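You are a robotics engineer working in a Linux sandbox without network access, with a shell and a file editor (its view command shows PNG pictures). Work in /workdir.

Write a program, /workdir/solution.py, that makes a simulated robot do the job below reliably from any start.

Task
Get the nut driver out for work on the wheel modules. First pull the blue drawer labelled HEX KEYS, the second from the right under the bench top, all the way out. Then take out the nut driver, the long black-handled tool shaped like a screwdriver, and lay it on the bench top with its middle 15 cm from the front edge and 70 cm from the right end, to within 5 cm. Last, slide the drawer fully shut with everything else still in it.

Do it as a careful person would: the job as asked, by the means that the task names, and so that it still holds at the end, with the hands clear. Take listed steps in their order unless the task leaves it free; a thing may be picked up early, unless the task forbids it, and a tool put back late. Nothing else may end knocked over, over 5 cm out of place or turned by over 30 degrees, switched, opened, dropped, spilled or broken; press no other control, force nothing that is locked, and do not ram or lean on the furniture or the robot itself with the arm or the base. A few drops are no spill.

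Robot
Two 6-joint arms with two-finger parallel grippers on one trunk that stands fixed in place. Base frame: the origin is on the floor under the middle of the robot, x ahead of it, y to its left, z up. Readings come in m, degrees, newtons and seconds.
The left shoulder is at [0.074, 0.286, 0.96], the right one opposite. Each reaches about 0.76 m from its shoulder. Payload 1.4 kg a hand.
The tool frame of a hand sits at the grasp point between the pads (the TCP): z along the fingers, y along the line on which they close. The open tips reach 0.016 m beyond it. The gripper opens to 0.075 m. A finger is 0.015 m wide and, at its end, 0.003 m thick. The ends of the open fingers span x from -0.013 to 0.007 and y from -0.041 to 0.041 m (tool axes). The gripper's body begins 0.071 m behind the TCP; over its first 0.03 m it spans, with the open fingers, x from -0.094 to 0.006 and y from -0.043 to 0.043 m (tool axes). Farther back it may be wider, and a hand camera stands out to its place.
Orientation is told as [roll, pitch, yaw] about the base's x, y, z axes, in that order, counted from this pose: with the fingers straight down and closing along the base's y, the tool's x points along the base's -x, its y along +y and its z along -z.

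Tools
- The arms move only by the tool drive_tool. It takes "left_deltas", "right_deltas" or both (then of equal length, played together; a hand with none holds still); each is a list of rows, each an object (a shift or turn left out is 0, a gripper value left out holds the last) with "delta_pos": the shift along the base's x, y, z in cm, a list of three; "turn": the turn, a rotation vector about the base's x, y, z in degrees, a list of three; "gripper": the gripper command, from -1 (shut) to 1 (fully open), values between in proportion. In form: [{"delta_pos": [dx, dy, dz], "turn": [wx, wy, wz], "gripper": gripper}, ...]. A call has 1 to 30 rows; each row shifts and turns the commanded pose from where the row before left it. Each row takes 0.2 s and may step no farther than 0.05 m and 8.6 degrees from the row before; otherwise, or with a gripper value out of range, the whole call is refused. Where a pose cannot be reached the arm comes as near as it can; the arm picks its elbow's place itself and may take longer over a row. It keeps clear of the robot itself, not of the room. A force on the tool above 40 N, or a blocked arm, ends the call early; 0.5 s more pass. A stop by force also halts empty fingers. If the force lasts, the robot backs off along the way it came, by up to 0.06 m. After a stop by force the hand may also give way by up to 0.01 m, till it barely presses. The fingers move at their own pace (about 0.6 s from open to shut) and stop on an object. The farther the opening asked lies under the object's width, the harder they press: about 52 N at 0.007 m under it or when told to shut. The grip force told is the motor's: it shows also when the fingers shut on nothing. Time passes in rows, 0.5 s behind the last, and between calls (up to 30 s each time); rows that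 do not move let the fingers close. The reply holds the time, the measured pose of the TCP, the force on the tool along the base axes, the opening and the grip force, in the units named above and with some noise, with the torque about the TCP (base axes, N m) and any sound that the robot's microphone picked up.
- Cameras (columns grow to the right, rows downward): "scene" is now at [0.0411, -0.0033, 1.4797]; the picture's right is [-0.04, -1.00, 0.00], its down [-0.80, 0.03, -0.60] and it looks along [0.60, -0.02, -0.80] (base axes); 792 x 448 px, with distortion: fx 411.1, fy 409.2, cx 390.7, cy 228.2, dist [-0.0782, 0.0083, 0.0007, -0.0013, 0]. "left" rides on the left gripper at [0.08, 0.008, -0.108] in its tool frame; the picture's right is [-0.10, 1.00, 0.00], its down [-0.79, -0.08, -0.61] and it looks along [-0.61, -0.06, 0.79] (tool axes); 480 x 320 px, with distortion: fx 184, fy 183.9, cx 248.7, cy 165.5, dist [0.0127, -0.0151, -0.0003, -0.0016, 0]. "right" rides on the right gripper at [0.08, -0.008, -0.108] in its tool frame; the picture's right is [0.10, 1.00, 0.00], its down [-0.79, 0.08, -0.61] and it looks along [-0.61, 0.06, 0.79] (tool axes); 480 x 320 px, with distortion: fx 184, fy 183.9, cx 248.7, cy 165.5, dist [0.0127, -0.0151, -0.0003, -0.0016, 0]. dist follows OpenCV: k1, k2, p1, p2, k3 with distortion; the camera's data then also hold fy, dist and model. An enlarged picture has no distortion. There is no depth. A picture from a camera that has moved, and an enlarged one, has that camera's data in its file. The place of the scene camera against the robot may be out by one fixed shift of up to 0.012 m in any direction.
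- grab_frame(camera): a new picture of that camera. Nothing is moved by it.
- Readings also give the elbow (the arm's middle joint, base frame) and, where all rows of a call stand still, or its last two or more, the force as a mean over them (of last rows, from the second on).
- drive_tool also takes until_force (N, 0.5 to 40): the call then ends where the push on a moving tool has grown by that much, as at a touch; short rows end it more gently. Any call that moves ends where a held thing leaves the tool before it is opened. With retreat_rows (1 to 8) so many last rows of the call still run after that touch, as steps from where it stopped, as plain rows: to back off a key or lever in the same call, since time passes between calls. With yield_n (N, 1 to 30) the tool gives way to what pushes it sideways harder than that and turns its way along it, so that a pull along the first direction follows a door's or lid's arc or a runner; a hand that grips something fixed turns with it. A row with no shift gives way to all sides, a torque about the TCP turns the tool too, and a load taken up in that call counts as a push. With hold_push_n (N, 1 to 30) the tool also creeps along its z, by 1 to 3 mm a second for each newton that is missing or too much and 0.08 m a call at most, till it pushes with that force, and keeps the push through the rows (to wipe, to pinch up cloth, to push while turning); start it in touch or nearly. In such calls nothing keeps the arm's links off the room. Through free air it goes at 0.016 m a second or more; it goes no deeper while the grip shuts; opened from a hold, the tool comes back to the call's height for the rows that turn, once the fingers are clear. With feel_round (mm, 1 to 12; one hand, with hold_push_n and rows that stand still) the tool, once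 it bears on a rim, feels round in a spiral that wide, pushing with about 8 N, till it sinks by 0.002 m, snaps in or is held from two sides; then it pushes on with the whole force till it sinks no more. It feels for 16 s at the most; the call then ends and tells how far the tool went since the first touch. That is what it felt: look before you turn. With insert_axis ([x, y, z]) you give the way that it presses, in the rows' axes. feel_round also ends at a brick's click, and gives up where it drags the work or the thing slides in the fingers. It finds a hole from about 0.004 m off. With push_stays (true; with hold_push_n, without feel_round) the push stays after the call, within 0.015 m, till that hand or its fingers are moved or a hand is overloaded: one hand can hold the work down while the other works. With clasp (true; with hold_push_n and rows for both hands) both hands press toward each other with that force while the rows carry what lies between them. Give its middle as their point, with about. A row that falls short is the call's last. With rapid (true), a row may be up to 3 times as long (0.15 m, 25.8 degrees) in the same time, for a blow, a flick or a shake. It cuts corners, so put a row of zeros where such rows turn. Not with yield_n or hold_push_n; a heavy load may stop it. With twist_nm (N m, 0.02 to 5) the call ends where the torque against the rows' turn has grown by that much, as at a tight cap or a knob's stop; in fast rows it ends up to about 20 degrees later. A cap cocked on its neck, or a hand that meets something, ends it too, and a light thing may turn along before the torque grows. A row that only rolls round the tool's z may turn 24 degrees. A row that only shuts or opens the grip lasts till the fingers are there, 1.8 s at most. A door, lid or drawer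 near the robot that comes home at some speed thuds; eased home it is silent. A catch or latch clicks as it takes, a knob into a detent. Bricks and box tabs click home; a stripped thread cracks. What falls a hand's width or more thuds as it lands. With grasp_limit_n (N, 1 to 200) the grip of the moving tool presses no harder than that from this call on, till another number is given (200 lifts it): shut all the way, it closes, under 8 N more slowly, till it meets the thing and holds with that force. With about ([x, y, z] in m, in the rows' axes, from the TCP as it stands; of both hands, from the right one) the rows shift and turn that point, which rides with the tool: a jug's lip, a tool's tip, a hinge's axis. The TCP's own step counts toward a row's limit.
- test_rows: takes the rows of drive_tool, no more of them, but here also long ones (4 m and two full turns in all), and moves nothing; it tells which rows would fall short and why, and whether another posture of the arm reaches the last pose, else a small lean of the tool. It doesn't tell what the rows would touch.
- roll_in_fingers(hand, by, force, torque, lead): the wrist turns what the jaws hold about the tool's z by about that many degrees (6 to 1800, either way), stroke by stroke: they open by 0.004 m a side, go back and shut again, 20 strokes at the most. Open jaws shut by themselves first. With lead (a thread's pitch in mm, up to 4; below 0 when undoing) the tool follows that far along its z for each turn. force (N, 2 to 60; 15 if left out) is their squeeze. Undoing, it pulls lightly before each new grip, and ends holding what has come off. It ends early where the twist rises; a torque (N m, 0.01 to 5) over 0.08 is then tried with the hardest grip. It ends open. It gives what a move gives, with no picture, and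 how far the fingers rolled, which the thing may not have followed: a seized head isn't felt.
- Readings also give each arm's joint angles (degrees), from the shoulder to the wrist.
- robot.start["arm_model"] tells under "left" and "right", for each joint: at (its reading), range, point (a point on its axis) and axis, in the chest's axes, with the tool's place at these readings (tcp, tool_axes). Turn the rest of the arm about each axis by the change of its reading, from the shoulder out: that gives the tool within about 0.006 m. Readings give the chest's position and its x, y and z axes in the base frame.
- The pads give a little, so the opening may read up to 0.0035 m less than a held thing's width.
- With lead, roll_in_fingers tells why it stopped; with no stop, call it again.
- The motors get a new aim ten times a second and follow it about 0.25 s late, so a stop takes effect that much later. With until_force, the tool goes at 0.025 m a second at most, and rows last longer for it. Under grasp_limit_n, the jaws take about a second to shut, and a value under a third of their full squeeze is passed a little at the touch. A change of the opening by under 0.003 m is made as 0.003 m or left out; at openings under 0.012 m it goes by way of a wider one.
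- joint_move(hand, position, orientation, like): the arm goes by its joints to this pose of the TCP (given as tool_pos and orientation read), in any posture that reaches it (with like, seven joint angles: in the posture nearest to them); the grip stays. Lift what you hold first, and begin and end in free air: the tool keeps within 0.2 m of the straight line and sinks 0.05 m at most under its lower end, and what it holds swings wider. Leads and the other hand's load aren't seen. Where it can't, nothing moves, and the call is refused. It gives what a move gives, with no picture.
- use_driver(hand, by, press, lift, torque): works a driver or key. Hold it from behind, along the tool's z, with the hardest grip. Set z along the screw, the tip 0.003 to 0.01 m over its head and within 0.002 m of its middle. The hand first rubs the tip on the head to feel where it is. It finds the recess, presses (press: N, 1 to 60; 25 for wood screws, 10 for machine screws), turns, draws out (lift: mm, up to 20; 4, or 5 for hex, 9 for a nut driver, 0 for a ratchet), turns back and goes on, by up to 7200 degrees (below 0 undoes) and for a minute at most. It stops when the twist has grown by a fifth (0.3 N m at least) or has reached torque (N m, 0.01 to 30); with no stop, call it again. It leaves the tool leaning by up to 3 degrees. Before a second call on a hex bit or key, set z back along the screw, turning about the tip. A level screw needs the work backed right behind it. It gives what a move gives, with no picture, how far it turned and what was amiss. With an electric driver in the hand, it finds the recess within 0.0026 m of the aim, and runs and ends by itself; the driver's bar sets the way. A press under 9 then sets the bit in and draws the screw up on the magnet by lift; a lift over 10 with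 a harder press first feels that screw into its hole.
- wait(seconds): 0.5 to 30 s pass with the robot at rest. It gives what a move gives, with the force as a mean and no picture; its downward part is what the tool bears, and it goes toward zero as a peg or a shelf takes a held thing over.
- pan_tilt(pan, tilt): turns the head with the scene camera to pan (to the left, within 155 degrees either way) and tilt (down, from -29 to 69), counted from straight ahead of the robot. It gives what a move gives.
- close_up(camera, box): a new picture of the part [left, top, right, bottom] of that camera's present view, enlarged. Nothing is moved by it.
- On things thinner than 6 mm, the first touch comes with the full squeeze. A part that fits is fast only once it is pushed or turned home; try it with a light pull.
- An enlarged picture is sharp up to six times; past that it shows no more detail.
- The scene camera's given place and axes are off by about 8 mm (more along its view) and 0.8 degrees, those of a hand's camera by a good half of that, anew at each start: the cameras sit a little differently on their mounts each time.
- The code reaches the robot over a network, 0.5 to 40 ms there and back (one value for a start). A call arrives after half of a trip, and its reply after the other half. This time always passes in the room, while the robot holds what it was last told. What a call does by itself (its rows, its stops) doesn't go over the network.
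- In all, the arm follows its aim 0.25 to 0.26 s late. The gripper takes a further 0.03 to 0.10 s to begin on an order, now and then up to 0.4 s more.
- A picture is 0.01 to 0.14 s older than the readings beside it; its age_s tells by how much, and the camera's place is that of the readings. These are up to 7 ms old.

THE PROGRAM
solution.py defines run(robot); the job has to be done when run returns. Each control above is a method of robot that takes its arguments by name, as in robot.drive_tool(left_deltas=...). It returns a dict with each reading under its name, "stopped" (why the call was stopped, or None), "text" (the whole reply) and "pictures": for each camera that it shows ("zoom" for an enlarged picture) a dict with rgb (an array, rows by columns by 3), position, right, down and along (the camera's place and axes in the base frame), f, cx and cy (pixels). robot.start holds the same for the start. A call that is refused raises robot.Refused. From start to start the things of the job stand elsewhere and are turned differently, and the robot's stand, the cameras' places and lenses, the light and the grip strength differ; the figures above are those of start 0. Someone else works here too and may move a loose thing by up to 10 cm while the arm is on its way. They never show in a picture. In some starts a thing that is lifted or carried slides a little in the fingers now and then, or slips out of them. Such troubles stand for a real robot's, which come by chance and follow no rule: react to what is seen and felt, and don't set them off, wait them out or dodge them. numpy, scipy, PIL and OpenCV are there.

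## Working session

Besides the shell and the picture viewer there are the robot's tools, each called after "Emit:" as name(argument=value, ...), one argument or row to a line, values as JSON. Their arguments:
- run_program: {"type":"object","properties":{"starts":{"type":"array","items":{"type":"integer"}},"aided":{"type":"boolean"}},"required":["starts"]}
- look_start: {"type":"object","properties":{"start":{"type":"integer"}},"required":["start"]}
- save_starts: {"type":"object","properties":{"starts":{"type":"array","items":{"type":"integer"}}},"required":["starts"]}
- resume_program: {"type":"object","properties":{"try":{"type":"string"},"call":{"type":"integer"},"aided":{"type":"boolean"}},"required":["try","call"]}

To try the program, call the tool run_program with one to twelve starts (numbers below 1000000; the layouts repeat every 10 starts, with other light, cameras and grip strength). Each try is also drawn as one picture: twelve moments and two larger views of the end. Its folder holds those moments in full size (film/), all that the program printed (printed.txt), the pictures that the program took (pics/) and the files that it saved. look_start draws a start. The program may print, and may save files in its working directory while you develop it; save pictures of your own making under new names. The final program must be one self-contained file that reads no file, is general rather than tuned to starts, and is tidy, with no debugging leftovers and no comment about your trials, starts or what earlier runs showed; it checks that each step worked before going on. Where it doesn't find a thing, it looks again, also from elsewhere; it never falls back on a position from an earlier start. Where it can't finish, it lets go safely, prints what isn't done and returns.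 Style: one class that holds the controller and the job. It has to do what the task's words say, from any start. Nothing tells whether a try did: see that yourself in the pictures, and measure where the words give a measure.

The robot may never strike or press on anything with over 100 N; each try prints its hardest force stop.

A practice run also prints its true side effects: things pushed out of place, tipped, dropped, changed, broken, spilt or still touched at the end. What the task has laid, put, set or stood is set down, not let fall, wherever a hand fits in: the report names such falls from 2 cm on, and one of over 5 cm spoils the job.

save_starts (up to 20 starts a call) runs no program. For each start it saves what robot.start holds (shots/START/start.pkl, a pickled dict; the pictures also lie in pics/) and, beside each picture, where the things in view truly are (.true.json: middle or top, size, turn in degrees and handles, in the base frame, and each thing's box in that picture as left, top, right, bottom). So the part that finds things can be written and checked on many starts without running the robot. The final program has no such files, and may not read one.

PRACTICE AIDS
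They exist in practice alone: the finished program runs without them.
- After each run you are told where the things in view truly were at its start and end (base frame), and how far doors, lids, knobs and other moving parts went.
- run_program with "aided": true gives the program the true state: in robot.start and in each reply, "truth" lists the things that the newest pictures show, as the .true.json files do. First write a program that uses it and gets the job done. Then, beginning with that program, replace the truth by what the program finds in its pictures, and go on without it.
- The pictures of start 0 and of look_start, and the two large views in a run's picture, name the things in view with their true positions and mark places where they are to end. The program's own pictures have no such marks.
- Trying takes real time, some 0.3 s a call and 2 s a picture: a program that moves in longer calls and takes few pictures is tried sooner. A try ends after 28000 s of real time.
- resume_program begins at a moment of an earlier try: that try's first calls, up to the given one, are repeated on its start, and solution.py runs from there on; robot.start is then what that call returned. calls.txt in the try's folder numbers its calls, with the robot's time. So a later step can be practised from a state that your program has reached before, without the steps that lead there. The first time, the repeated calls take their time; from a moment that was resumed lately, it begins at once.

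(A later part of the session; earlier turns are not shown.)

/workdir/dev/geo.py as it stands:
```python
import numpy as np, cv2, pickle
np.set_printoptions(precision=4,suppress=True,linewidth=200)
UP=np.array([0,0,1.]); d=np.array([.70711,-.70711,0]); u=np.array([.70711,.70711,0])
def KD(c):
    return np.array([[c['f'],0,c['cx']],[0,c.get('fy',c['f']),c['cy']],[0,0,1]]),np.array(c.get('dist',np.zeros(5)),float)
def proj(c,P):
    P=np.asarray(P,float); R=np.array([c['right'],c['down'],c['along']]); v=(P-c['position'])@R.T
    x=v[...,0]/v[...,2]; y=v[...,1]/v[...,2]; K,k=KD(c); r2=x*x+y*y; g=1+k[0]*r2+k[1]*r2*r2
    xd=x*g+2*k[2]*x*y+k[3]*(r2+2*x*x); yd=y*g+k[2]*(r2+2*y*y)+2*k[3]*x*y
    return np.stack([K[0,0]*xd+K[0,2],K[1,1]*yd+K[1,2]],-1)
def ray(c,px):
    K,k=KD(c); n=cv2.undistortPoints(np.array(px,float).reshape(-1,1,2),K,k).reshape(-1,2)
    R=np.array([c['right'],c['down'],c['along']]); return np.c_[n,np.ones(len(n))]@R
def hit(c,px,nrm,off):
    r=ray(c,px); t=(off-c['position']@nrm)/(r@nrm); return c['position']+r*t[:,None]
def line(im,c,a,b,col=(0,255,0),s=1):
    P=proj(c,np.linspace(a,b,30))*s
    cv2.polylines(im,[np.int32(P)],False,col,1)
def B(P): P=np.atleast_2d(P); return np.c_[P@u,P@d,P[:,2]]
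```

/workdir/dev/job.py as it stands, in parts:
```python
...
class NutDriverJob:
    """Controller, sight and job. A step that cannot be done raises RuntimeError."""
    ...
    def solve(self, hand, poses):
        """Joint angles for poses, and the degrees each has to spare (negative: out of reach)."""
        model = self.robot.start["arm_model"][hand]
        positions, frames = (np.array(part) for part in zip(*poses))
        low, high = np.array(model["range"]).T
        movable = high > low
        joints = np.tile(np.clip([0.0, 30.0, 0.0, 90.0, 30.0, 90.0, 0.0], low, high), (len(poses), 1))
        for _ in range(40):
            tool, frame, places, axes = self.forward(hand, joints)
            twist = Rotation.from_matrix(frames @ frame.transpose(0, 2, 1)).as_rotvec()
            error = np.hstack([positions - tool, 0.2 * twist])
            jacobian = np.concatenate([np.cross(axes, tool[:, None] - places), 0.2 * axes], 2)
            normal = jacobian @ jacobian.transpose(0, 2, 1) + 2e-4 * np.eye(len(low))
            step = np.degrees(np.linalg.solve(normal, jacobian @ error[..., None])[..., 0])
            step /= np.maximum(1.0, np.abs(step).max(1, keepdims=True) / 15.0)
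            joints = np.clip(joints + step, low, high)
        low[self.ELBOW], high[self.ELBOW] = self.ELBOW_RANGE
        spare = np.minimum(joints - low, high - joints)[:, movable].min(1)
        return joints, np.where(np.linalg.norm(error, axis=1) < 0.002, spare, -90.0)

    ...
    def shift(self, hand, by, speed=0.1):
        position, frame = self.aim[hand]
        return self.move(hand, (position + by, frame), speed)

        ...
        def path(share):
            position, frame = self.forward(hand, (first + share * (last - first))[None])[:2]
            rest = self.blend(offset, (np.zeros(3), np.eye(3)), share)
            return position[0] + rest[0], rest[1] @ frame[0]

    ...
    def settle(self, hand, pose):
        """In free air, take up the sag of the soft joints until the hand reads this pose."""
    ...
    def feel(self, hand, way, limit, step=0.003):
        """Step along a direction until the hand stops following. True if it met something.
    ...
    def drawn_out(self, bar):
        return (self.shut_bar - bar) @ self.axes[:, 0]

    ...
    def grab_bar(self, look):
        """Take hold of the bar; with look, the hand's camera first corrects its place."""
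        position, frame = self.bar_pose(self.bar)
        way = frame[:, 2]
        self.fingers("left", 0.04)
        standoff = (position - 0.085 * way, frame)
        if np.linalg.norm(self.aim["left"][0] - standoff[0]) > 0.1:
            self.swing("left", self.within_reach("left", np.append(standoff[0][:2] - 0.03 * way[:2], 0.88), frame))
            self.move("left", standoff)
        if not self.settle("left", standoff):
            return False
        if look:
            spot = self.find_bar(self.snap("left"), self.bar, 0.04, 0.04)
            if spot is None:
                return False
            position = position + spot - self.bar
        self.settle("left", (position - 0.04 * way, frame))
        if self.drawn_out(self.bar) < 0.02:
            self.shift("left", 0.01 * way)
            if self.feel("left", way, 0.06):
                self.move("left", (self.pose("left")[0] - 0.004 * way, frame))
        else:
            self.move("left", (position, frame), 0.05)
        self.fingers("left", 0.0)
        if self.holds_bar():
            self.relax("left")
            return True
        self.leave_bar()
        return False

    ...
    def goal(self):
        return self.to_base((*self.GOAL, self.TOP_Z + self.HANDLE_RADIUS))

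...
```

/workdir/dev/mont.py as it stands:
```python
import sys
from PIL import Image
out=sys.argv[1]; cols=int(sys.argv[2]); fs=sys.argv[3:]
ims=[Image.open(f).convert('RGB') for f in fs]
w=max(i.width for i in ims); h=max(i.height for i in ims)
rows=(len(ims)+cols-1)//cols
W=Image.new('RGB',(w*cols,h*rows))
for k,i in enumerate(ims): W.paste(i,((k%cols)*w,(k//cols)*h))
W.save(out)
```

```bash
        for height in (0.09, 0.05):
            pose = (position - height * frame[:, 2], frame)
            if not (self.move(hand, pose) and self.settle(hand, pose)):
                return None
            seen = self.handle_below(hand, middle, axis)
            if seen is None:
                return None
            middle, axis = seen
            position, frame = self.driver_pose(middle, axis, *grip)
        way = frame[:, 2]
        self.fingers(hand, 0.054)
        self.settle(hand, (position - 0.04 * way, frame))
        self.shift(hand, 0.022 * way, 0.05)
        if self.feel(hand, way, 0.04):
            self.move(hand, (self.pose(hand)[0] - 0.002 * way, frame))
        self.fingers(hand, 0.0)
        if self.holds_driver(hand) and self.shift(hand, 0.035 * UP, 0.06) and self.holds_driver(hand):
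            return middle, axis
        return None

    def carry(self, hand, middle, axis, laying):
        """Lift the held driver clear of the bench's edge and set it down. False if it was lost."""
        ends = self.to_bench([middle + self.BUTT * axis, middle + self.TIP * axis])
        overhang = ends[:, 0].max() + 0.045
        if middle[2] < self.TOP_Z and overhang > 0:
            self.shift(hand, -overhang * self.axes[:, 0])
        position, frame = laying
        above = (position + 0.05 * UP, frame)
        for step in (lambda: self.rise(hand), lambda: self.swing(hand, above, 0.18),
                     lambda: self.settle(hand, above), lambda: self.shift(hand, -0.032 * UP, 0.06),
                     lambda: self.feel(hand, -UP, 0.045)):
            if not (self.holds_driver(hand) and step()):
                return False
        self.relax(hand)
        return self.holds_driver(hand)

    def let_go(self, hand):
        """Lower whatever is still held until it rests, then open and draw the hand away."""
        if self.holds_driver(hand) and self.state[hand + "_finger_force"] > 10:
            self.feel(hand, -UP, 0.3, 0.005)
            self.relax(hand)
        self.release(hand)

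    def release(self, hand):
        self.fingers(hand, 0.05)
        self.shift(hand, -0.05 * self.aim[hand][1][:, 2])
        self.park(hand)

    def fetch(self, middle, axis):
        """One go at bringing the driver to its place. True if it was set down there."""
        hand = "right"
        grip = self.choose_grip(hand, middle, axis)
        laying = grip and self.choose_laying(hand, grip, self.goal())
        if not laying:
            raise RuntimeError("the nut driver or its place is out of reach")
        gripped = self.pick(hand, middle, axis, grip)
        if gripped and self.carry(hand, *gripped, laying):
            self.release(hand)
            return True
        self.let_go(hand)
        return False

    def lay_out_driver(self):
        set_down = False
        for attempt in range(8):
            driver = self.driver_on_bench() if attempt else None
            if driver and set_down and np.linalg.norm(driver[0] + self.MIDDLE * driver[1] - self.goal()) < 0.03:
                return
            driver = driver or self.driver_in_drawer()
            if driver:
                set_down = self.fetch(*driver)
        raise RuntimeError("the nut driver could not be laid in its place")

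    # ------------------------------------------------------------------ the job

    def run(self):
        for hand in self.PARK:
            self.park(hand)
        self.find_bench()
        self.find_drawer()
        self.choose_bar_grip()
        self.open_drawer()
        self.lay_out_driver()
        self.shut_drawer()
        print("Done.")


def run(robot):
    NutDriverJob(robot).run()
E
cat > t5.py <<'E'
import pickle,json,time,numpy as np,types
from job import *
np.set_printoptions(precision=3,suppress=True,linewidth=200)
d=np.array([.70711,-.70711,0]); u=np.array([.70711,.70711,0])
for i in range(20):
    D=pickle.load(open(f'../shots/{i}/start.pkl','rb')); c=D['pictures']['scene']
    H=np.array(json.load(open(f'../shots/{i}/pics/000_scene.true.json'))['things'][0]['handles'][0])
    J=NutDriverJob(types.SimpleNamespace(start=D)); t=time.time()
    P=J.edge_points(c); ok=J.fit_edge(P)
    e=J.right_end(c)
    yaw=np.degrees(np.arctan2(J.axes[1,0],J.axes[0,0]))+45
    hb=J.to_bench(H)
    g=J.to_base((J.BAR_X,hb[1]-0.05,J.BAR_Z)); s=J.find_bar(c,g,0.22,0.03)
    if s is not None:
        eye=c['position']; s=eye+(s-eye)*(J.BAR_Z-eye[2])/(s[2]-eye[2])
    J.shut_bar=H; J.choose_bar_grip()
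    print(i,len(P),ok,'yaw %.2f'%yaw,'true bar x %.3f'%hb[0],'end',None if e is None else round(hb[1]-e,3),'bar',None if s is None else (np.array([(s-H)@d,(s-H)@u]),round(J.to_bench(s)[0],3)),J.bar_grip,'%.1fs'%(time.time()-t))
E
python3 t5.py
```

```text
0 156 True yaw 1.18 true bar x 0.002 end None bar (array([-0.014, -0.026]), np.float64(-0.013)) (-1, -10, 20) 0.5s
1 145 True yaw 0.45 true bar x -0.025 end None bar (array([ 0.011, -0.002]), np.float64(-0.014)) (1, 0, 20) 0.4s
2 151 True yaw 0.22 true bar x -0.020 end None bar (array([0.004, 0.008]), np.float64(-0.016)) (1, 0, 20) 0.5s
3 98 True yaw -0.46 true bar x -0.035 end None bar (array([ 0.022, -0.026]), np.float64(-0.013)) (-1, -10, 20) 0.5s
4 151 True yaw 0.14 true bar x -0.024 end None bar (array([0.01 , 0.008]), np.float64(-0.014)) (1, 0, 20) 0.5s
5 152 True yaw -0.25 true bar x -0.022 end None bar (array([ 0.008, -0.   ]), np.float64(-0.014)) (1, 0, 20) 0.4s
6 142 True yaw -0.19 true bar x -0.023 end None bar (array([0.009, 0.014]), np.float64(-0.014)) (1, 0, 20) 0.3s
7 131 True yaw 0.36 true bar x -0.009 end 0.904 bar (array([-0.007, -0.018]), np.float64(-0.016)) (1, 0, 20) 0.4s
8 152 True yaw 0.42 true bar x -0.025 end None bar (array([0.006, 0.001]), np.float64(-0.019)) (1, 0, 20) 0.4s
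9 166 True yaw 0.13 true bar x -0.025 end 0.903 bar (array([ 0.01 , -0.004]), np.float64(-0.015)) (1, 0, 20) 0.4s
10 153 True yaw 0.11 true bar x -0.026 end None bar (array([ 0.01 , -0.016]), np.float64(-0.016)) (-1, -10, 20) 0.4s
11 121 True yaw 0.62 true bar x -0.006 end 0.908 bar (array([-0.007, -0.022]), np.float64(-0.014)) (1, 0, 20) 0.4s
12 148 True yaw 0.44 true bar x -0.014 end None bar (array([-0., -0.]), np.float64(-0.014)) (1, 0, 20) 0.5s
13 124 True yaw 0.66 true bar x -0.039 end None bar (array([ 0.024, -0.008]), np.float64(-0.015)) (-1, -10, 20) 0.5s
14 138 True yaw -0.78 true bar x 0.002 end None bar (array([-0.016, -0.002]), np.float64(-0.014)) (1, 0, 20) 0.5s
15 168 True yaw -0.58 true bar x -0.024 end 0.901 bar (array([0.008, 0.007]), np.float64(-0.016)) (1, 0, 20) 0.5s
16 92 True yaw -0.29 true bar x -0.012 end None bar (array([-0.001,  0.014]), np.float64(-0.014)) (1, 0, 20) 0.5s
17 130 True yaw -0.84 true bar x -0.028 end None bar (array([ 0.014, -0.012]), np.float64(-0.014)) (1, 0, 20) 0.5s
18 124 True yaw 0.70 true bar x -0.018 end None bar (array([ 0.001, -0.002]), np.float64(-0.016)) (1, 0, 20) 0.5s
19 116 True yaw -0.14 true bar x -0.029 end None bar (array([ 0.016, -0.014]), np.float64(-0.013)) (1, 0, 20) 0.5s
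```

```bash
cd /workdir/dev; python3 - <<'E'
s=open('job.py').read()
s=s.replace("""        return joints, np.where(np.linalg.norm(error, axis=1) < 0.002, spare, -90.0)""","""        missed = 1000 * np.linalg.norm(error, axis=1)
        return joints, np.where(missed < 2.0, spare, np.minimum(spare, 0.0) - missed)""")
s=s.replace("""        self.settle("left", (position - 0.04 * way, frame))
        if self.drawn_out(self.bar) < 0.02:
            self.shift("left", 0.01 * way)
            if self.feel("left", way, 0.06):""","""        self.settle("left", (position - 0.055 * way, frame))
        if self.drawn_out(self.bar) < 0.02:
            self.shift("left", 0.015 * way)
            if self.feel("left", way, 0.08):""")
open('job.py','w').write(s)
E
cat > hook.py <<'E'


# ---- practice logging ----
import time as _t
np.set_printoptions(precision=3,suppress=True,linewidth=220)
_LOG=open('log.txt','w')
def _log(*a): print(*a,file=_LOG,flush=True)
def _f(v):
    if isinstance(v,np.ndarray): return str(np.round(v,3)) if v.shape!=(3,3) else 'z'+str(np.round(v[:,2],2))
    if isinstance(v,dict): return '{pic}'
    if callable(v): return 'fn'
    if isinstance(v,(tuple,list)): return '('+','.join(_f(x) for x in v)+')' if len(v)<8 else '(..)'
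    if isinstance(v,float): return '%.3f'%v
    return str(v)
class _Rob:
    def __init__(s,r): s.r=r; s.start=r.start; s.Refused=r.Refused; s.n=0; s.truth={}
    def __getattr__(s,name):
        def f(**k):
            r=getattr(s.r,name)(**k); s.n+=1
            for t in r.get('truth',[]):
                s.truth[t['name']]=t
                if t['name']=='nut driver' and r['pictures']: _log('      truth driver',t['centre'],t.get('handles'),t['yaw'],t['tilt'])
            if name=='drive_tool':
                h='left' if 'left_deltas' in k else 'right'
                _log('      #%d t%.1f %s n%d'%(s.n,r['time'],h[0],len(k[h+'_deltas'])),r[h+'_tool_pos'],r[h+'_orientation'],'F',r[h+'_contact_force'],'g',r[h+'_finger_gap'],'q',np.round(r[h+'_joint angles']).astype(int))
                std=('time:','left_','right_','chest ','head pan','left joints allow','right joints allow','stops so far')
                for ln in r['text'].split('\n'):
                    if not ln.startswith(std): _log('  !! #%d'%s.n,ln[:400], '| stopped' if r['stopped'] else '')
                extra=[x for x in r if not x.startswith(('time','left_','right_','chest','head','stopped','text','pictures','truth','left joints','right joints'))]
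                if extra: _log('  ?? keys',extra)
            elif r.get('pictures'): _log('      #%d %s'%(s.n,name),k)
            return r
        return f
_depth=[0]
def _wrap(name):
    g=getattr(NutDriverJob,name)
    def f(self,*a,**k):
        _depth[0]+=1; t=_t.process_time()
        try: r=g(self,*a,**k)
        finally: _depth[0]-=1
        _log('%s%s%s -> %s  [#%d %.1fs]'%('.'*_depth[0],name,_f(a),_f(r),self.robot.n,_t.process_time()-t))
        if name=='find_bench': _log('corner',self.corner,'yaw',np.degrees(np.arctan2(self.axes[1,0],self.axes[0,0])),'goal',self.goal())
        if name=='choose_bar_grip': _log('grip',self.bar_grip)
        if name=='see_drawer': _log('out',self.drawn_out(r))
        return r
    setattr(NutDriverJob,name,f)
for _n in 'find_bench right_end find_bar bar_from_above choose_bar_grip grab_bar slide_drawer see_drawer feel find_driver handle_below choose_grip choose_laying pick carry fetch let_go open_drawer shut_drawer lay_out_driver park'.split():
    if hasattr(NutDriverJob,_n): _wrap(_n)
def run(robot):
    NutDriverJob(_Rob(robot)).run()
E
cat job.py hook.py > ../solution.py
```

```text
(no output)
```

Emit:
run_program(
  starts=[0],
  aided=true,
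)

```text
start 0: the program crashed; ended at 133 s after 100 calls; force stops 2, the hardest at 40 N; side effects: none; picture: runs/008_start0/film.png
truly, at the start (base frame, m): hex key drawer middle [0.849, -0.29, 0.71], slid to 0.0 (shut 0.0, open 0.4); workbench right end top [0.46, -0.629, 0.86], turned -135.0 degrees; flanged bearing middle [0.516, -0.7, 0.864], turned -55.0 degrees; flanged bearing middle [0.495, -0.742, 0.864], turned -35.0 degrees; spur gear middle [0.583, -0.654, 0.866], turned 173.0 degrees; wiring drawer middle [0.471, -0.668, 0.71], slid to 0.0 (shut 0.0, open 0.4); square tube middle [0.446, -0.848, 0.873], turned -133.0 degrees
truly, at the end (base frame, m): hex key drawer middle [0.566, -0.007, 0.71], slid to 0.4 (shut 0.0, open 0.4); nut driver middle [0.659, -0.327, 0.875], turned 75.0 degrees; flanged bearing middle [0.516, -0.7, 0.864], turned -55.0 degrees; flanged bearing middle [0.495, -0.742, 0.864], turned -35.0 degrees; spur gear middle [0.583, -0.654, 0.866], turned 173.0 degrees; wiring drawer middle [0.471, -0.668, 0.71], slid to 0.0 (shut 0.0, open 0.4)
truly, parts that move: hex key drawer slides from 0 (shut) to 400 (open) mm: 0 at the start, 0 to 400 on the way, 400 at the end; wiring drawer slides from 0 (shut) to 400 (open) mm: 0 at the start, 0 to 0 on the way, 0 at the end
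Traceback (most recent call last):
  File "solution.py", line 834, in run
    NutDriverJob(_Rob(robot)).run()
    ~~~~~~~~~~~~~~~~~~~~~~~~~~~~~^^
  File "solution.py", line 778, in run
    self.lay_out_driver()
    ~~~~~~~~~~~~~~~~~~~^^
  File "solution.py", line 823, in f
    try: r=g(self,*a,**k)
           ~^^^^^^^^^^^^^
  File "solution.py", line 766, in lay_out_driver
    set_down = self.fetch(*driver)
  File "solution.py", line 823, in f
    try: r=g(self,*a,**k)
           ~^^^^^^^^^^^^^
  File "solution.py", line 750, in fetch
    raise RuntimeError("the nut driver or its place is out of reach")
RuntimeError: the nut driver or its place is out of reach
```

```bash
cd /workdir/runs/008_start0; grep -v "^      #" log.txt | cut -c1-330
```

```text
park(left) -> None  [#1 0.1s]
park(right) -> None  [#2 0.1s]
.right_end({pic}) -> None  [#6 0.0s]
.right_end({pic}) -> -0.505  [#6 0.0s]
find_bench() -> None  [#6 0.5s]
corner [ 0.048 -0.751  0.   ] yaw -44.16948126433063 goal [ 0.643 -0.353  0.875]
.find_bar({pic},[ 0.63  -0.131  0.724],0.225,0.030) -> [ 0.643 -0.12   0.725]  [#8 0.2s]
bar_from_above([ 0.63  -0.131  0.724],0.225,0.030) -> [ 0.643 -0.12   0.724]  [#8 0.2s]
choose_bar_grip() -> None  [#8 0.2s]
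grip (-1, 0, 20)
..find_bar({pic},[ 0.643 -0.12   0.724],0.040,0.040) -> [ 0.654 -0.116  0.737]  [#14 0.1s]
  !! #37 left hand out of reach, approached as far as the arm can: row 1 (row 1: the arm is stretched; short by 0.004 m and 0.0 degrees) 
  ?? keys ['left hand out of reach, approached as far as the arm can']
..feel(left,[ 0.674 -0.655 -0.342],0.080) -> True  [#37 0.1s]
.grab_bar() -> True  [#40 0.6s]
..feel(left,[-0.717  0.697 -0.   ],0.070,0.004) -> True  [#48 0.0s]
.slide_drawer([-0.717  0.697 -0.   ],0.400) -> True  [#48 0.1s]
.park(left) -> None  [#55 0.2s]
      truth driver [0.541, -0.011, 0.704] [[0.492, 0.037, 0.704]] -44.0 0
...find_bar({pic},[0.362 0.154 0.724],0.040,0.050) -> [0.373 0.16  0.725]  [#57 0.2s]
..bar_from_above([0.362 0.154 0.724],0.040,0.050) -> [0.373 0.16  0.724]  [#57 0.2s]
.see_drawer(0.392) -> [0.373 0.16  0.724]  [#57 0.2s]
out 0.3883773875449759
open_drawer() -> None  [#57 1.2s]
      truth driver [0.541, -0.011, 0.704] [[0.492, 0.037, 0.704]] -44.0 0
.find_driver([ 0.572 -0.034  0.704],0.224,0.230) -> ([0.477 0.03  0.704],[ 0.718 -0.696  0.   ])  [#59 1.3s]
..choose_grip(right,[0.477 0.03  0.704],[ 0.718 -0.696  0.   ]) -> (1,10,5)  [#59 0.3s]
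..choose_laying(right,(1,10,5),[ 0.643 -0.353  0.875]) -> ([ 0.63  -0.401  0.878],z[ 0.36 -0.27 -0.89])  [#61 0.9s]
      truth driver [0.541, -0.011, 0.704] [[0.492, 0.037, 0.704]] -44.0 0
...handle_below(right,[0.477 0.03  0.704],[ 0.718 -0.696  0.   ]) -> ([0.481 0.063 0.704],[ 0.725 -0.689 -0.   ])  [#67 0.2s]
      truth driver [0.541, -0.011, 0.704] [[0.492, 0.037, 0.704]] -44.0 0
...handle_below(right,[0.481 0.063 0.704],[ 0.725 -0.689 -0.   ]) -> ([0.491 0.102 0.704],[ 0.689 -0.725 -0.   ])  [#70 0.2s]
  !! #72 right hand out of reach, approached as far as the arm can: row 1 (row 1: the arm can't take that pose from this posture; short by 0.009 m and 1.0 degrees) | stopped
  !! #72 stopped in row 2 (right hand): the force on the tool passed its limit at 40 N (the readings are from after the stop); the commanded pose is now the measured one | stopped
  ?? keys ['right hand out of reach, approached as far as the arm can', 'stops so far']
  ?? keys ['stops so far']
  ?? keys ['stops so far']
  ?? keys ['stops so far']
  ?? keys ['stops so far']
  ?? keys ['stops so far']
  ?? keys ['stops so far']
  ?? keys ['stops so far']
  !! #80 stopped in row 1 (right hand): the force on the tool passed its limit at 40 N (the readings are from after the stop); the commanded pose is now the measured one | stopped
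  ?? keys ['stops so far']
...feel(right,[-0.057  0.185 -0.981],0.040) -> True  [#80 0.0s]
  ?? keys ['stops so far']
  ?? keys ['stops so far']
  ?? keys ['stops so far']
..pick(right,[0.477 0.03  0.704],[ 0.718 -0.696  0.   ],(1,10,5)) -> ([0.491 0.102 0.704],[ 0.689 -0.725 -0.   ])  [#83 0.8s]
  ?? keys ['stops so far']
  ?? keys ['stops so far']
  ?? keys ['stops so far']
  ?? keys ['stops so far']
  ?? keys ['stops so far']
  ?? keys ['stops so far']
  ?? keys ['stops so far']
  ?? keys ['stops so far']
  ?? keys ['stops so far']
  ?? keys ['stops so far']
...feel(right,[-0. -0. -1.],0.045) -> True  [#93 0.0s]
  ?? keys ['stops so far']
..carry(right,[0.491 0.102 0.704],[ 0.689 -0.725 -0.   ],([ 0.63  -0.401  0.878],z[ 0.36 -0.27 -0.89])) -> True  [#94 0.4s]
  ?? keys ['stops so far']
  ?? keys ['stops so far']
  !! #97 right hand out of reach, approached as far as the arm can: row 24 (row 24: joint 4 at its end (1 is at the shoulder); short by 0.003 m and 1.0 degrees) 
  ?? keys ['right hand out of reach, approached as far as the arm can', 'stops so far']
  ?? keys ['stops so far']
..park(right) -> None  [#98 0.1s]
.fetch([0.477 0.03  0.704],[ 0.718 -0.696  0.   ]) -> True  [#98 2.5s]
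      truth driver [0.659, -0.327, 0.875] [[0.641, -0.393, 0.877]] 75.0 43
.find_driver([ 0.643 -0.353  0.875],0.200,0.300) -> ([ 0.621 -0.38   0.875],[0.122 0.993 0.   ])  [#100 0.9s]
..choose_grip(right,[ 0.621 -0.38   0.875],[0.122 0.993 0.   ]) -> None  [#100 0.4s]
```

```bash
cd /workdir/runs/008_start0; grep -E "^      #(1[1-9]|2[05]|3[0-9]|4[0-9]|5[0-3]|6[2-9]|7[0-9]|8[0-9]|9[0-8]) " log.txt | cut -c7-200; ls pics/*.png; cd pics; python3 ../../../dev/mont.py /workdir/m1.png 3 0*[1-9]_left.png 0[1-9]*_right.png
```

```text
#11 t18.6 l n1 [0.5545, -0.0677, 0.8852] [69.7, -0.1, -134.1] F [0.6, 0.8, 1.4] g 0.0401 q [ 40  45   0 103 -38  86 -91]
#12 t20.6 l n7 [0.5736, -0.0871, 0.754] [69.3, -0.2, -134.2] F [-4.2, 2.7, 3.5] g 0.0401 q [ 40  71   0  88 -48  86 -91]
#13 t21.5 l n1 [0.5731, -0.0872, 0.7485] [70.0, 0.0, -134.3] F [-5.1, 5.7, 5.9] g 0.0401 q [ 40  72   0  87 -50  86 -92]
#14 grab_frame {'camera': 'left'}
#15 t22.6 l n2 [0.6048, -0.107, 0.7588] [71.2, 0.2, -134.2] F [-8.3, 5.8, 5.1] g 0.0401 q [ 39  77   0  74 -42  85 -92]
#16 t23.4 l n1 [0.605, -0.103, 0.7527] [70.1, 0.2, -134.0] F [-4.2, 2.6, 2.7] g 0.0401 q [ 39  77   0  74 -41  85 -92]
#17 t24.3 l n2 [0.6155, -0.1116, 0.7475] [70.1, 0.2, -134.0] F [-7.2, 5.3, 5.2] g 0.0401 q [ 39  80   0  68 -38  85 -92]
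#18 t25.1 l n1 [0.6177, -0.1142, 0.7462] [70.1, 0.2, -134.0] F [-6.0, 4.8, 5.1] g 0.0401 q [ 39  81   0  66 -37  85 -92]
#19 t25.8 l n1 [0.6196, -0.1153, 0.7458] [70.2, 0.2, -134.1] F [-5.6, 3.5, 4.2] g 0.0401 q [ 39  82   0  64 -36  85 -92]
#20 t26.6 l n1 [0.6221, -0.1176, 0.7446] [70.2, 0.2, -134.1] F [-5.8, 4.9, 3.5] g 0.0401 q [ 39  83   0  63 -36  85 -92]
#25 t30.4 l n1 [0.6318, -0.1276, 0.7397] [69.9, 0.2, -134.2] F [-8.8, 5.6, 5.0] g 0.0401 q [ 39  87   0  54 -31  86 -92]
#30 t34.2 l n1 [0.6432, -0.1379, 0.735] [69.9, 0.2, -134.2] F [-6.6, 5.9, 5.5] g 0.0401 q [ 39  93   0  42 -25  86 -92]
#31 t35.0 l n1 [0.6443, -0.1392, 0.7338] [69.9, 0.2, -134.2] F [-6.8, 6.8, 3.8] g 0.0401 q [ 39  94   0  40 -24  86 -92]
#32 t35.8 l n1 [0.6471, -0.1414, 0.7328] [69.9, 0.2, -134.2] F [-13.4, 11.4, 8.2] g 0.0401 q [ 39  96   0  36 -22  86 -92]
#33 t36.5 l n1 [0.6494, -0.1437, 0.7325] [69.9, 0.2, -134.2] F [-9.6, 7.7, 5.2] g 0.0401 q [ 39  98   0  32 -20  86 -92]
#34 t37.3 l n1 [0.6515, -0.1456, 0.7315] [70.0, 0.2, -134.2] F [-8.7, 8.5, 6.3] g 0.0401 q [ 39 100   0  28 -18  86 -92]
#35 t38.0 l n1 [0.652, -0.1463, 0.7239] [69.2, 0.1, -134.2] F [-5.1, 4.9, 5.5] g 0.0401 q [ 39 104   0  20 -13  86 -92]
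#36 t38.8 l n1 [0.6536, -0.1475, 0.7282] [69.7, 0.2, -134.2] F [-0.9, 0.7, 0.8] g 0.0401 q [ 39 105   0  17 -12  86 -92]
#37 t39.5 l n1 [0.6536, -0.1476, 0.7283] [69.7, 0.2, -134.2] F [0.3, 0.6, 1.8] g 0.0401 q [ 39 105   0  17 -12  86 -92]
#38 t40.3 l n1 [0.6418, -0.1369, 0.7092] [67.3, -0.3, -134.6] F [12.2, -8.4, -7.9] g 0.0401 q [ 39  98   0  36 -20  85 -92]
#39 t41.4 l n1 [0.647, -0.1413, 0.7293] [70.5, -0.5, -134.4] F [11.2, -9.1, 0.2] g 0.0119 q [ 39  96   0  36 -23  85 -91]
#40 t42.2 l n1 [0.6444, -0.1371, 0.73] [70.8, -0.8, -134.6] F [16.4, -13.8, -4.5] g 0.0119 q [ 39  94   0  41 -26  84 -91]
#41 t48.8 l n30 [0.3917, 0.1113, 0.7265] [25.5, -1.0, -134.4] F [10.1, -7.4, -14.5] g 0.0119 q [ 34  35   0 135 -15  85 -99]
#42 t49.6 l n1 [0.3913, 0.111, 0.7265] [25.5, -1.0, -134.4] F [10.7, -6.3, -14.3] g 0.0119 q [ 34  35   0 136 -16  85 -99]
#43 t51.3 l n6 [0.368, 0.1342, 0.7264] [24.6, -0.8, -134.4] F [11.5, -6.2, -15.8] g 0.0119 q [  33   32    0  143  -19   84 -100]
#44 t52.1 l n1 [0.3655, 0.1375, 0.7261] [24.6, -0.8, -134.2] F [10.6, -6.9, -15.8] g 0.0119 q [  32   32    0  144  -19   84 -100]
#45 t52.8 l n1 [0.3626, 0.1397, 0.7257] [24.6, -0.8, -134.2] F [12.5, -6.6, -17.0] g 0.0119 q [  32   31    0  144  -20   84 -100]
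#46 t53.6 l n1 [0.3596, 0.1433, 0.7257] [24.6, -0.8, -134.2] F [10.3, -6.8, -14.6] g 0.0119 q [  32   31    0  146  -21   84 -101]
#47 t54.3 l n1 [0.3589, 0.1443, 0.7255] [24.7, -0.8, -134.2] F [13.1, -9.9, -20.2] g 0.0119 q [  32   31    0  146  -21   84 -101]
#48 t55.1 l n1 [0.3586, 0.1446, 0.7257] [25.4, -1.1, -134.4] F [17.5, -10.5, -23.0] g 0.0119 q [  32   31    0  147  -22   84 -101]
#49 t56.9 l n6 [0.3625, 0.1416, 0.7269] [27.0, -1.4, -134.4] F [3.6, -3.7, -0.9] g 0.0119 q [  31   31    0  147  -24   83 -101]
#50 t57.6 l n1 [0.3626, 0.1416, 0.727] [27.6, -1.7, -134.5] F [2.6, -3.5, -1.4] g 0.0119 q [  31   32    0  147  -25   82 -101]
#51 t59.0 l n1 [0.3627, 0.1413, 0.7272] [27.7, -1.7, -134.5] F [0.7, -0.8, 0.2] g 0.0398 q [  31   31    0  147  -25   82 -101]
#52 t60.6 l n5 [0.3402, 0.1665, 0.7737] [25.9, -1.5, -134.2] F [1.4, 0.1, -3.6] g 0.0398 q [  29   14    0  153  -12   82 -103]
#53 t62.8 l n8 [0.3373, 0.1699, 0.9151] [25.2, -1.7, -134.2] F [0.0, -1.8, -3.1] g 0.0398 q [  29  -14    0  136   33   82 -104]
#62 t77.7 r n1 [0.2503, -0.4798, 1.0195] [-0.4, -0.1, 0.1] F [-1.2, 0.7, -0.8] g 0.0751 q [-37   5   0  90  84  90 -38]
#63 t84.2 r n29 [0.494, 0.0027, 0.9297] [-12.8, -7.9, 137.3] F [-5.6, -5.5, -1.8] g 0.0751 q [ 36  51   0  42  75  80 -99]
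#64 t86.2 r n7 [0.4944, 0.0049, 0.8025] [-5.0, -9.6, 136.3] F [-9.3, -6.3, 0.3] g 0.0751 q [ 36  65   0  45  67  80 -99]
#65 t87.0 r n1 [0.486, 0.0028, 0.7842] [-3.6, -10.1, 136.6] F [-7.5, -6.4, -1.5] g 0.0751 q [ 37  65   0  49  65  80 -99]
#66 t87.7 r n1 [0.4918, 0.0072, 0.794] [-5.1, -9.9, 136.8] F [-3.1, -3.5, -1.5] g 0.0751 q [ 37  64   0  47  65  79 -99]
#67 grab_frame {'camera': 'right'}
#68 t89.1 r n3 [0.4995, 0.0501, 0.7691] [-7.7, -9.8, 138.2] F [-10.2, -8.2, 1.7] g 0.0751 q [ 40  77   0  28  68  79 -97]
#69 t90.0 r n1 [0.4908, 0.0478, 0.7564] [-4.8, -10.1, 137.3] F [-4.6, -4.9, 1.1] g 0.0751 q [ 40  82   0  22  73  79 -96]
#70 grab_frame {'camera': 'right'}
#71 t91.2 r n1 [0.4822, 0.0401, 0.7415] [-2.0, -10.4, 136.9] F [-2.1, -1.6, -0.7] g 0.0541 q [ 40  82   0  24  73  79 -96]
#72 t92.1 r n3 [0.475, 0.0344, 0.734] [0.1, -10.4, 136.1] F [1.7, 0.3, -0.9] g 0.0541 q [ 40  82   0  25  74  80 -96]
#73 t93.5 r n4 [0.486, 0.0479, 0.7327] [-3.7, -10.1, 136.9] F [-6.7, -6.6, 3.5] g 0.0541 q [ 41  83   0  23  71  80 -96]
#74 t94.2 r n1 [0.4861, 0.0482, 0.7318] [-3.7, -10.0, 137.0] F [-2.2, -3.3, 3.8] g 0.0541 q [ 41  84   0  23  71  80 -96]
#75 t95.0 r n1 [0.4894, 0.0515, 0.7285] [-4.8, -9.9, 137.2] F [6.0, 3.9, 1.0] g 0.0541 q [ 41  84   0  22  70  80 -96]
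#76 t95.7 r n1 [0.4814, 0.046, 0.7177] [-2.5, -10.1, 136.7] F [-3.7, -5.1, 2.2] g 0.0541 q [ 41  85   0  23  70  80 -96]
#77 t96.5 r n1 [0.4787, 0.044, 0.7111] [-1.7, -10.2, 136.5] F [-4.9, -5.6, 2.7] g 0.0541 q [ 41  86   0  23  70  80 -96]
#78 t97.2 r n1 [0.4772, 0.043, 0.7088] [-1.4, -10.2, 136.5] F [-19.3, -17.0, 4.9] g 0.0541 q [ 41  85   0  24  70  80 -96]
#79 t98.0 r n1 [0.4776, 0.0434, 0.7084] [-1.5, -10.1, 136.5] F [-13.4, -12.3, 5.6] g 0.0541 q [ 41  86   0  24  70  80 -96]
#80 t99.1 r n1 [0.4733, 0.0387, 0.7005] [0.0, -10.1, 136.3] F [7.1, 5.2, -2.2] g 0.0541 q [ 41  87   0  24  71  80 -96]
#81 t100.0 r n2 [0.468, 0.0329, 0.6958] [-3.0, -9.8, 133.9] F [10.0, 7.9, -5.0] g 0.0541 q [ 41  76   0  48  54  80 -93]
#82 t101.0 r n1 [0.4777, 0.0413, 0.7053] [-6.2, -9.7, 134.5] F [9.8, 9.0, -0.1] g 0.0333 q [ 41  74   0  48  52  80 -93]
#83 t102.5 r n5 [0.4733, 0.0396, 0.7317] [-5.4, -10.2, 134.6] F [6.5, 4.6, -3.6] g 0.0333 q [ 41  71   0  49  55  80 -93]
#84 t105.2 r n10 [0.4761, 0.0425, 0.9356] [-14.7, -9.6, 136.0] F [-8.2, -7.3, -4.0] g 0.0333 q [ 41  53   0  38  75  79 -93]
#85 t111.9 r n30 [0.5834, -0.2235, 0.9209] [4.9, -19.8, -23.1] F [-13.6, -1.4, -4.5] g 0.0333 q [ 8 55  0 36 68 96 29]
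#86 t116.4 r n20 [0.6298, -0.3941, 0.9202] [21.9, -9.9, -107.2] F [5.4, -0.9, -0.6] g 0.0333 q [-10  56   0  38  65 102  93]
#87 t117.2 r n1 [0.6312, -0.4025, 0.9314] [25.5, -9.1, -108.7] F [12.8, -2.2, 1.4] g 0.0333 q [-11  51   0  46  58 101  93]
#88 t118.0 r n1 [0.6271, -0.4009, 0.9209] [24.5, -9.2, -108.5] F [12.2, -0.8, 0.5] g 0.0333 q [-11  50   0  49  57 101  93]
#89 t118.7 r n1 [0.6323, -0.4025, 0.9354] [26.3, -8.9, -108.8] F [11.5, -1.6, 1.2] g 0.0333 q [-11  50   0  47  57 101  93]
#90 t120.3 r n5 [0.6357, -0.4002, 0.9054] [26.8, -8.1, -108.5] F [7.8, -1.4, -0.4] g 0.0333 q [-11  50   0  55  49 100  93]
#91 t121.1 r n1 [0.6365, -0.4004, 0.9036] [27.2, -7.7, -108.7] F [12.7, -1.5, 2.0] g 0.0333 q [-11  50   0  56  48 100  93]
#92 t121.8 r n1 [0.6369, -0.3994, 0.9022] [27.3, -7.5, -108.6] F [6.8, -1.9, 1.0] g 0.0333 q [-11  50   0  56  47 100  93]
#93 t122.6 r n1 [0.637, -0.399, 0.9018] [27.7, -7.4, -108.7] F [9.3, -2.0, 1.7] g 0.0333 q [-11  49   0  57  46 100  93]
#94 t123.5 r n2 [0.6369, -0.3977, 0.9014] [27.9, -7.0, -108.6] F [2.2, -1.1, -1.5] g 0.0333 q [-11  49   0  58  46 100  93]
#95 t124.5 r n1 [0.6386, -0.3982, 0.9022] [28.4, -6.8, -108.6] F [2.1, -1.0, -0.6] g 0.0503 q [-11  49   0  58  45 100  93]
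#96 t125.8 r n4 [0.6215, -0.3875, 0.948] [29.0, -6.5, -108.7] F [5.5, -2.5, -1.5] g 0.0503 q [-10  42   0  60  50 100  94]
#97 t131.3 r n24 [0.2566, -0.4794, 1.0255] [1.4, 0.6, -1.0] F [3.3, -1.7, 1.7] g 0.0503 q [-37   8   0  86  88  89 -36]
#98 t132.2 r n1 [0.2493, -0.478, 1.0209] [0.3, 0.0, 0.0] F [5.4, -2.5, 3.8] g 0.0503 q [-38   5   0  90  85  90 -38]
pics/000_left.png
pics/000_right.png
pics/000_scene.png
pics/005_scene.png
pics/007_scene.png
pics/009_zoom.png
pics/016_left.png
pics/067_zoom.png
pics/069_zoom.png
pics/072_zoom.png
pics/079_right.png
pics/083_right.png
pics/119_zoom.png
```

View /workdir/m1.png

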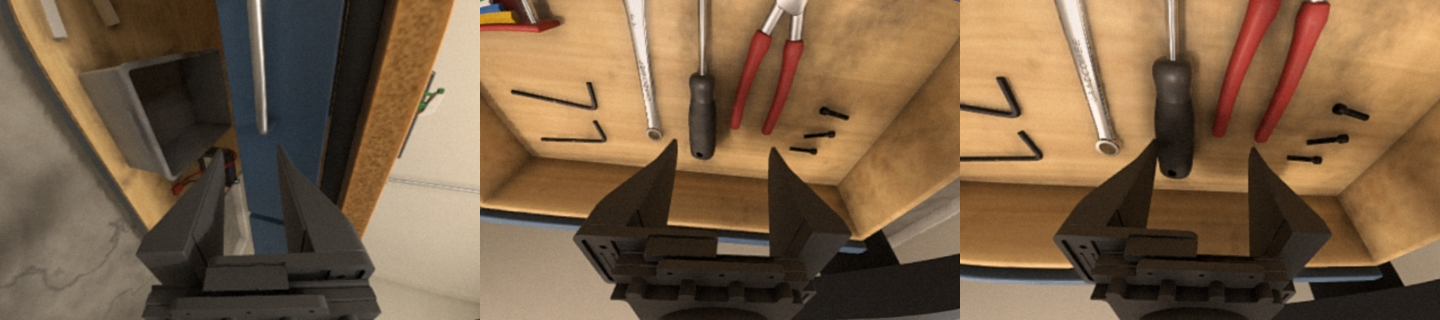

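```bash
cd /workdir/dev; cat >> geo.py <<'E'
import json
def load(path):
    c=json.load(open(path[:-4]+'.json')); c={k:(np.array(v) if isinstance(v,list) else v) for k,v in c.items()}
    c['rgb']=cv2.imread(path)[...,::-1].copy(); return c
E
cat > t6.py <<'E'
from geo import *
from scipy.spatial.transform import Rotation as Rot
P=np.array([(0.37,-0.035,0.693),(0.382,-0.062,.693),(0.402,-0.086,.693),(0.492,0.037,0.704),(0.5144,0.1045,0.693),(0.53,0.0,0.704),(0.59,0.195,0.691),(0.626,0.145,0.691)])
for f,px in (('079',[(803,150),(819,134),(835,112),(702,112),(654,133),(702,73),(573,131),(553,96)]),('083',[(1304,159),(1328,140),(1351,110),(1174,112),(1107,146),(1173,60),None,None])):
    c=load(f'../runs/008_start0/pics/{f}_right.png'); off=480 if f=='079' else 960
    idx=[i for i,p in enumerate(px) if p]; q=np.array([(px[i][0]-off,px[i][1]) for i in idx],float)
    K,k=KD(c); R=np.array([c['right'],c['down'],c['along']]); rv=Rot.from_matrix(R).as_rotvec(); tv=-R@c['position']
    ok,r2,t2=cv2.solvePnP(P[idx],q,K,k,rv.copy().reshape(3,1),tv.copy().reshape(3,1),True)
    R2=Rot.from_rotvec(r2.ravel()).as_matrix(); pos=-R2.T@t2.ravel()
    print(f,'age',c['age_s'],'read',c['position'],B(c['position']),'true',B(pos),'rot err',B(np.degrees(Rot.from_matrix(R2.T@R).as_rotvec())),'res',np.abs(cv2.projectPoints(P[idx],r2,t2,K,k)[0][:,0]-q).max())
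    Rt=np.array([[.1,1,0],[-.79,.08,-.61],[-.61,.06,.79]]); T=R.T@Rt; print('  tcp read',c['position']-T@[.08,-.008,-.108],'true',pos-R2.T@Rt@[.08,-.008,-.108])
E
python3 t6.py
```

```text
079 age 0.108 read [ 0.5612 -0.0613  0.8872] [[0.3535 0.4402 0.8872]] true [[0.3426 0.4365 0.8962]] rot err [[-3.8374 -3.184  -2.5936]] res 9.436312789988222
  tcp read [0.4913 0.0069 0.7945] true [ 0.4847 -0.0034  0.7973]
083 age 0.102 read [ 0.562  -0.02    0.8509] [[0.3833 0.4115 0.8509]] true [[0.356  0.4059 0.8417]] rot err [[-4.8686 -6.0714 -0.9633]] res 12.92447377266113
  tcp read [0.4909 0.0475 0.7587] true [0.4673 0.0205 0.7422]
```

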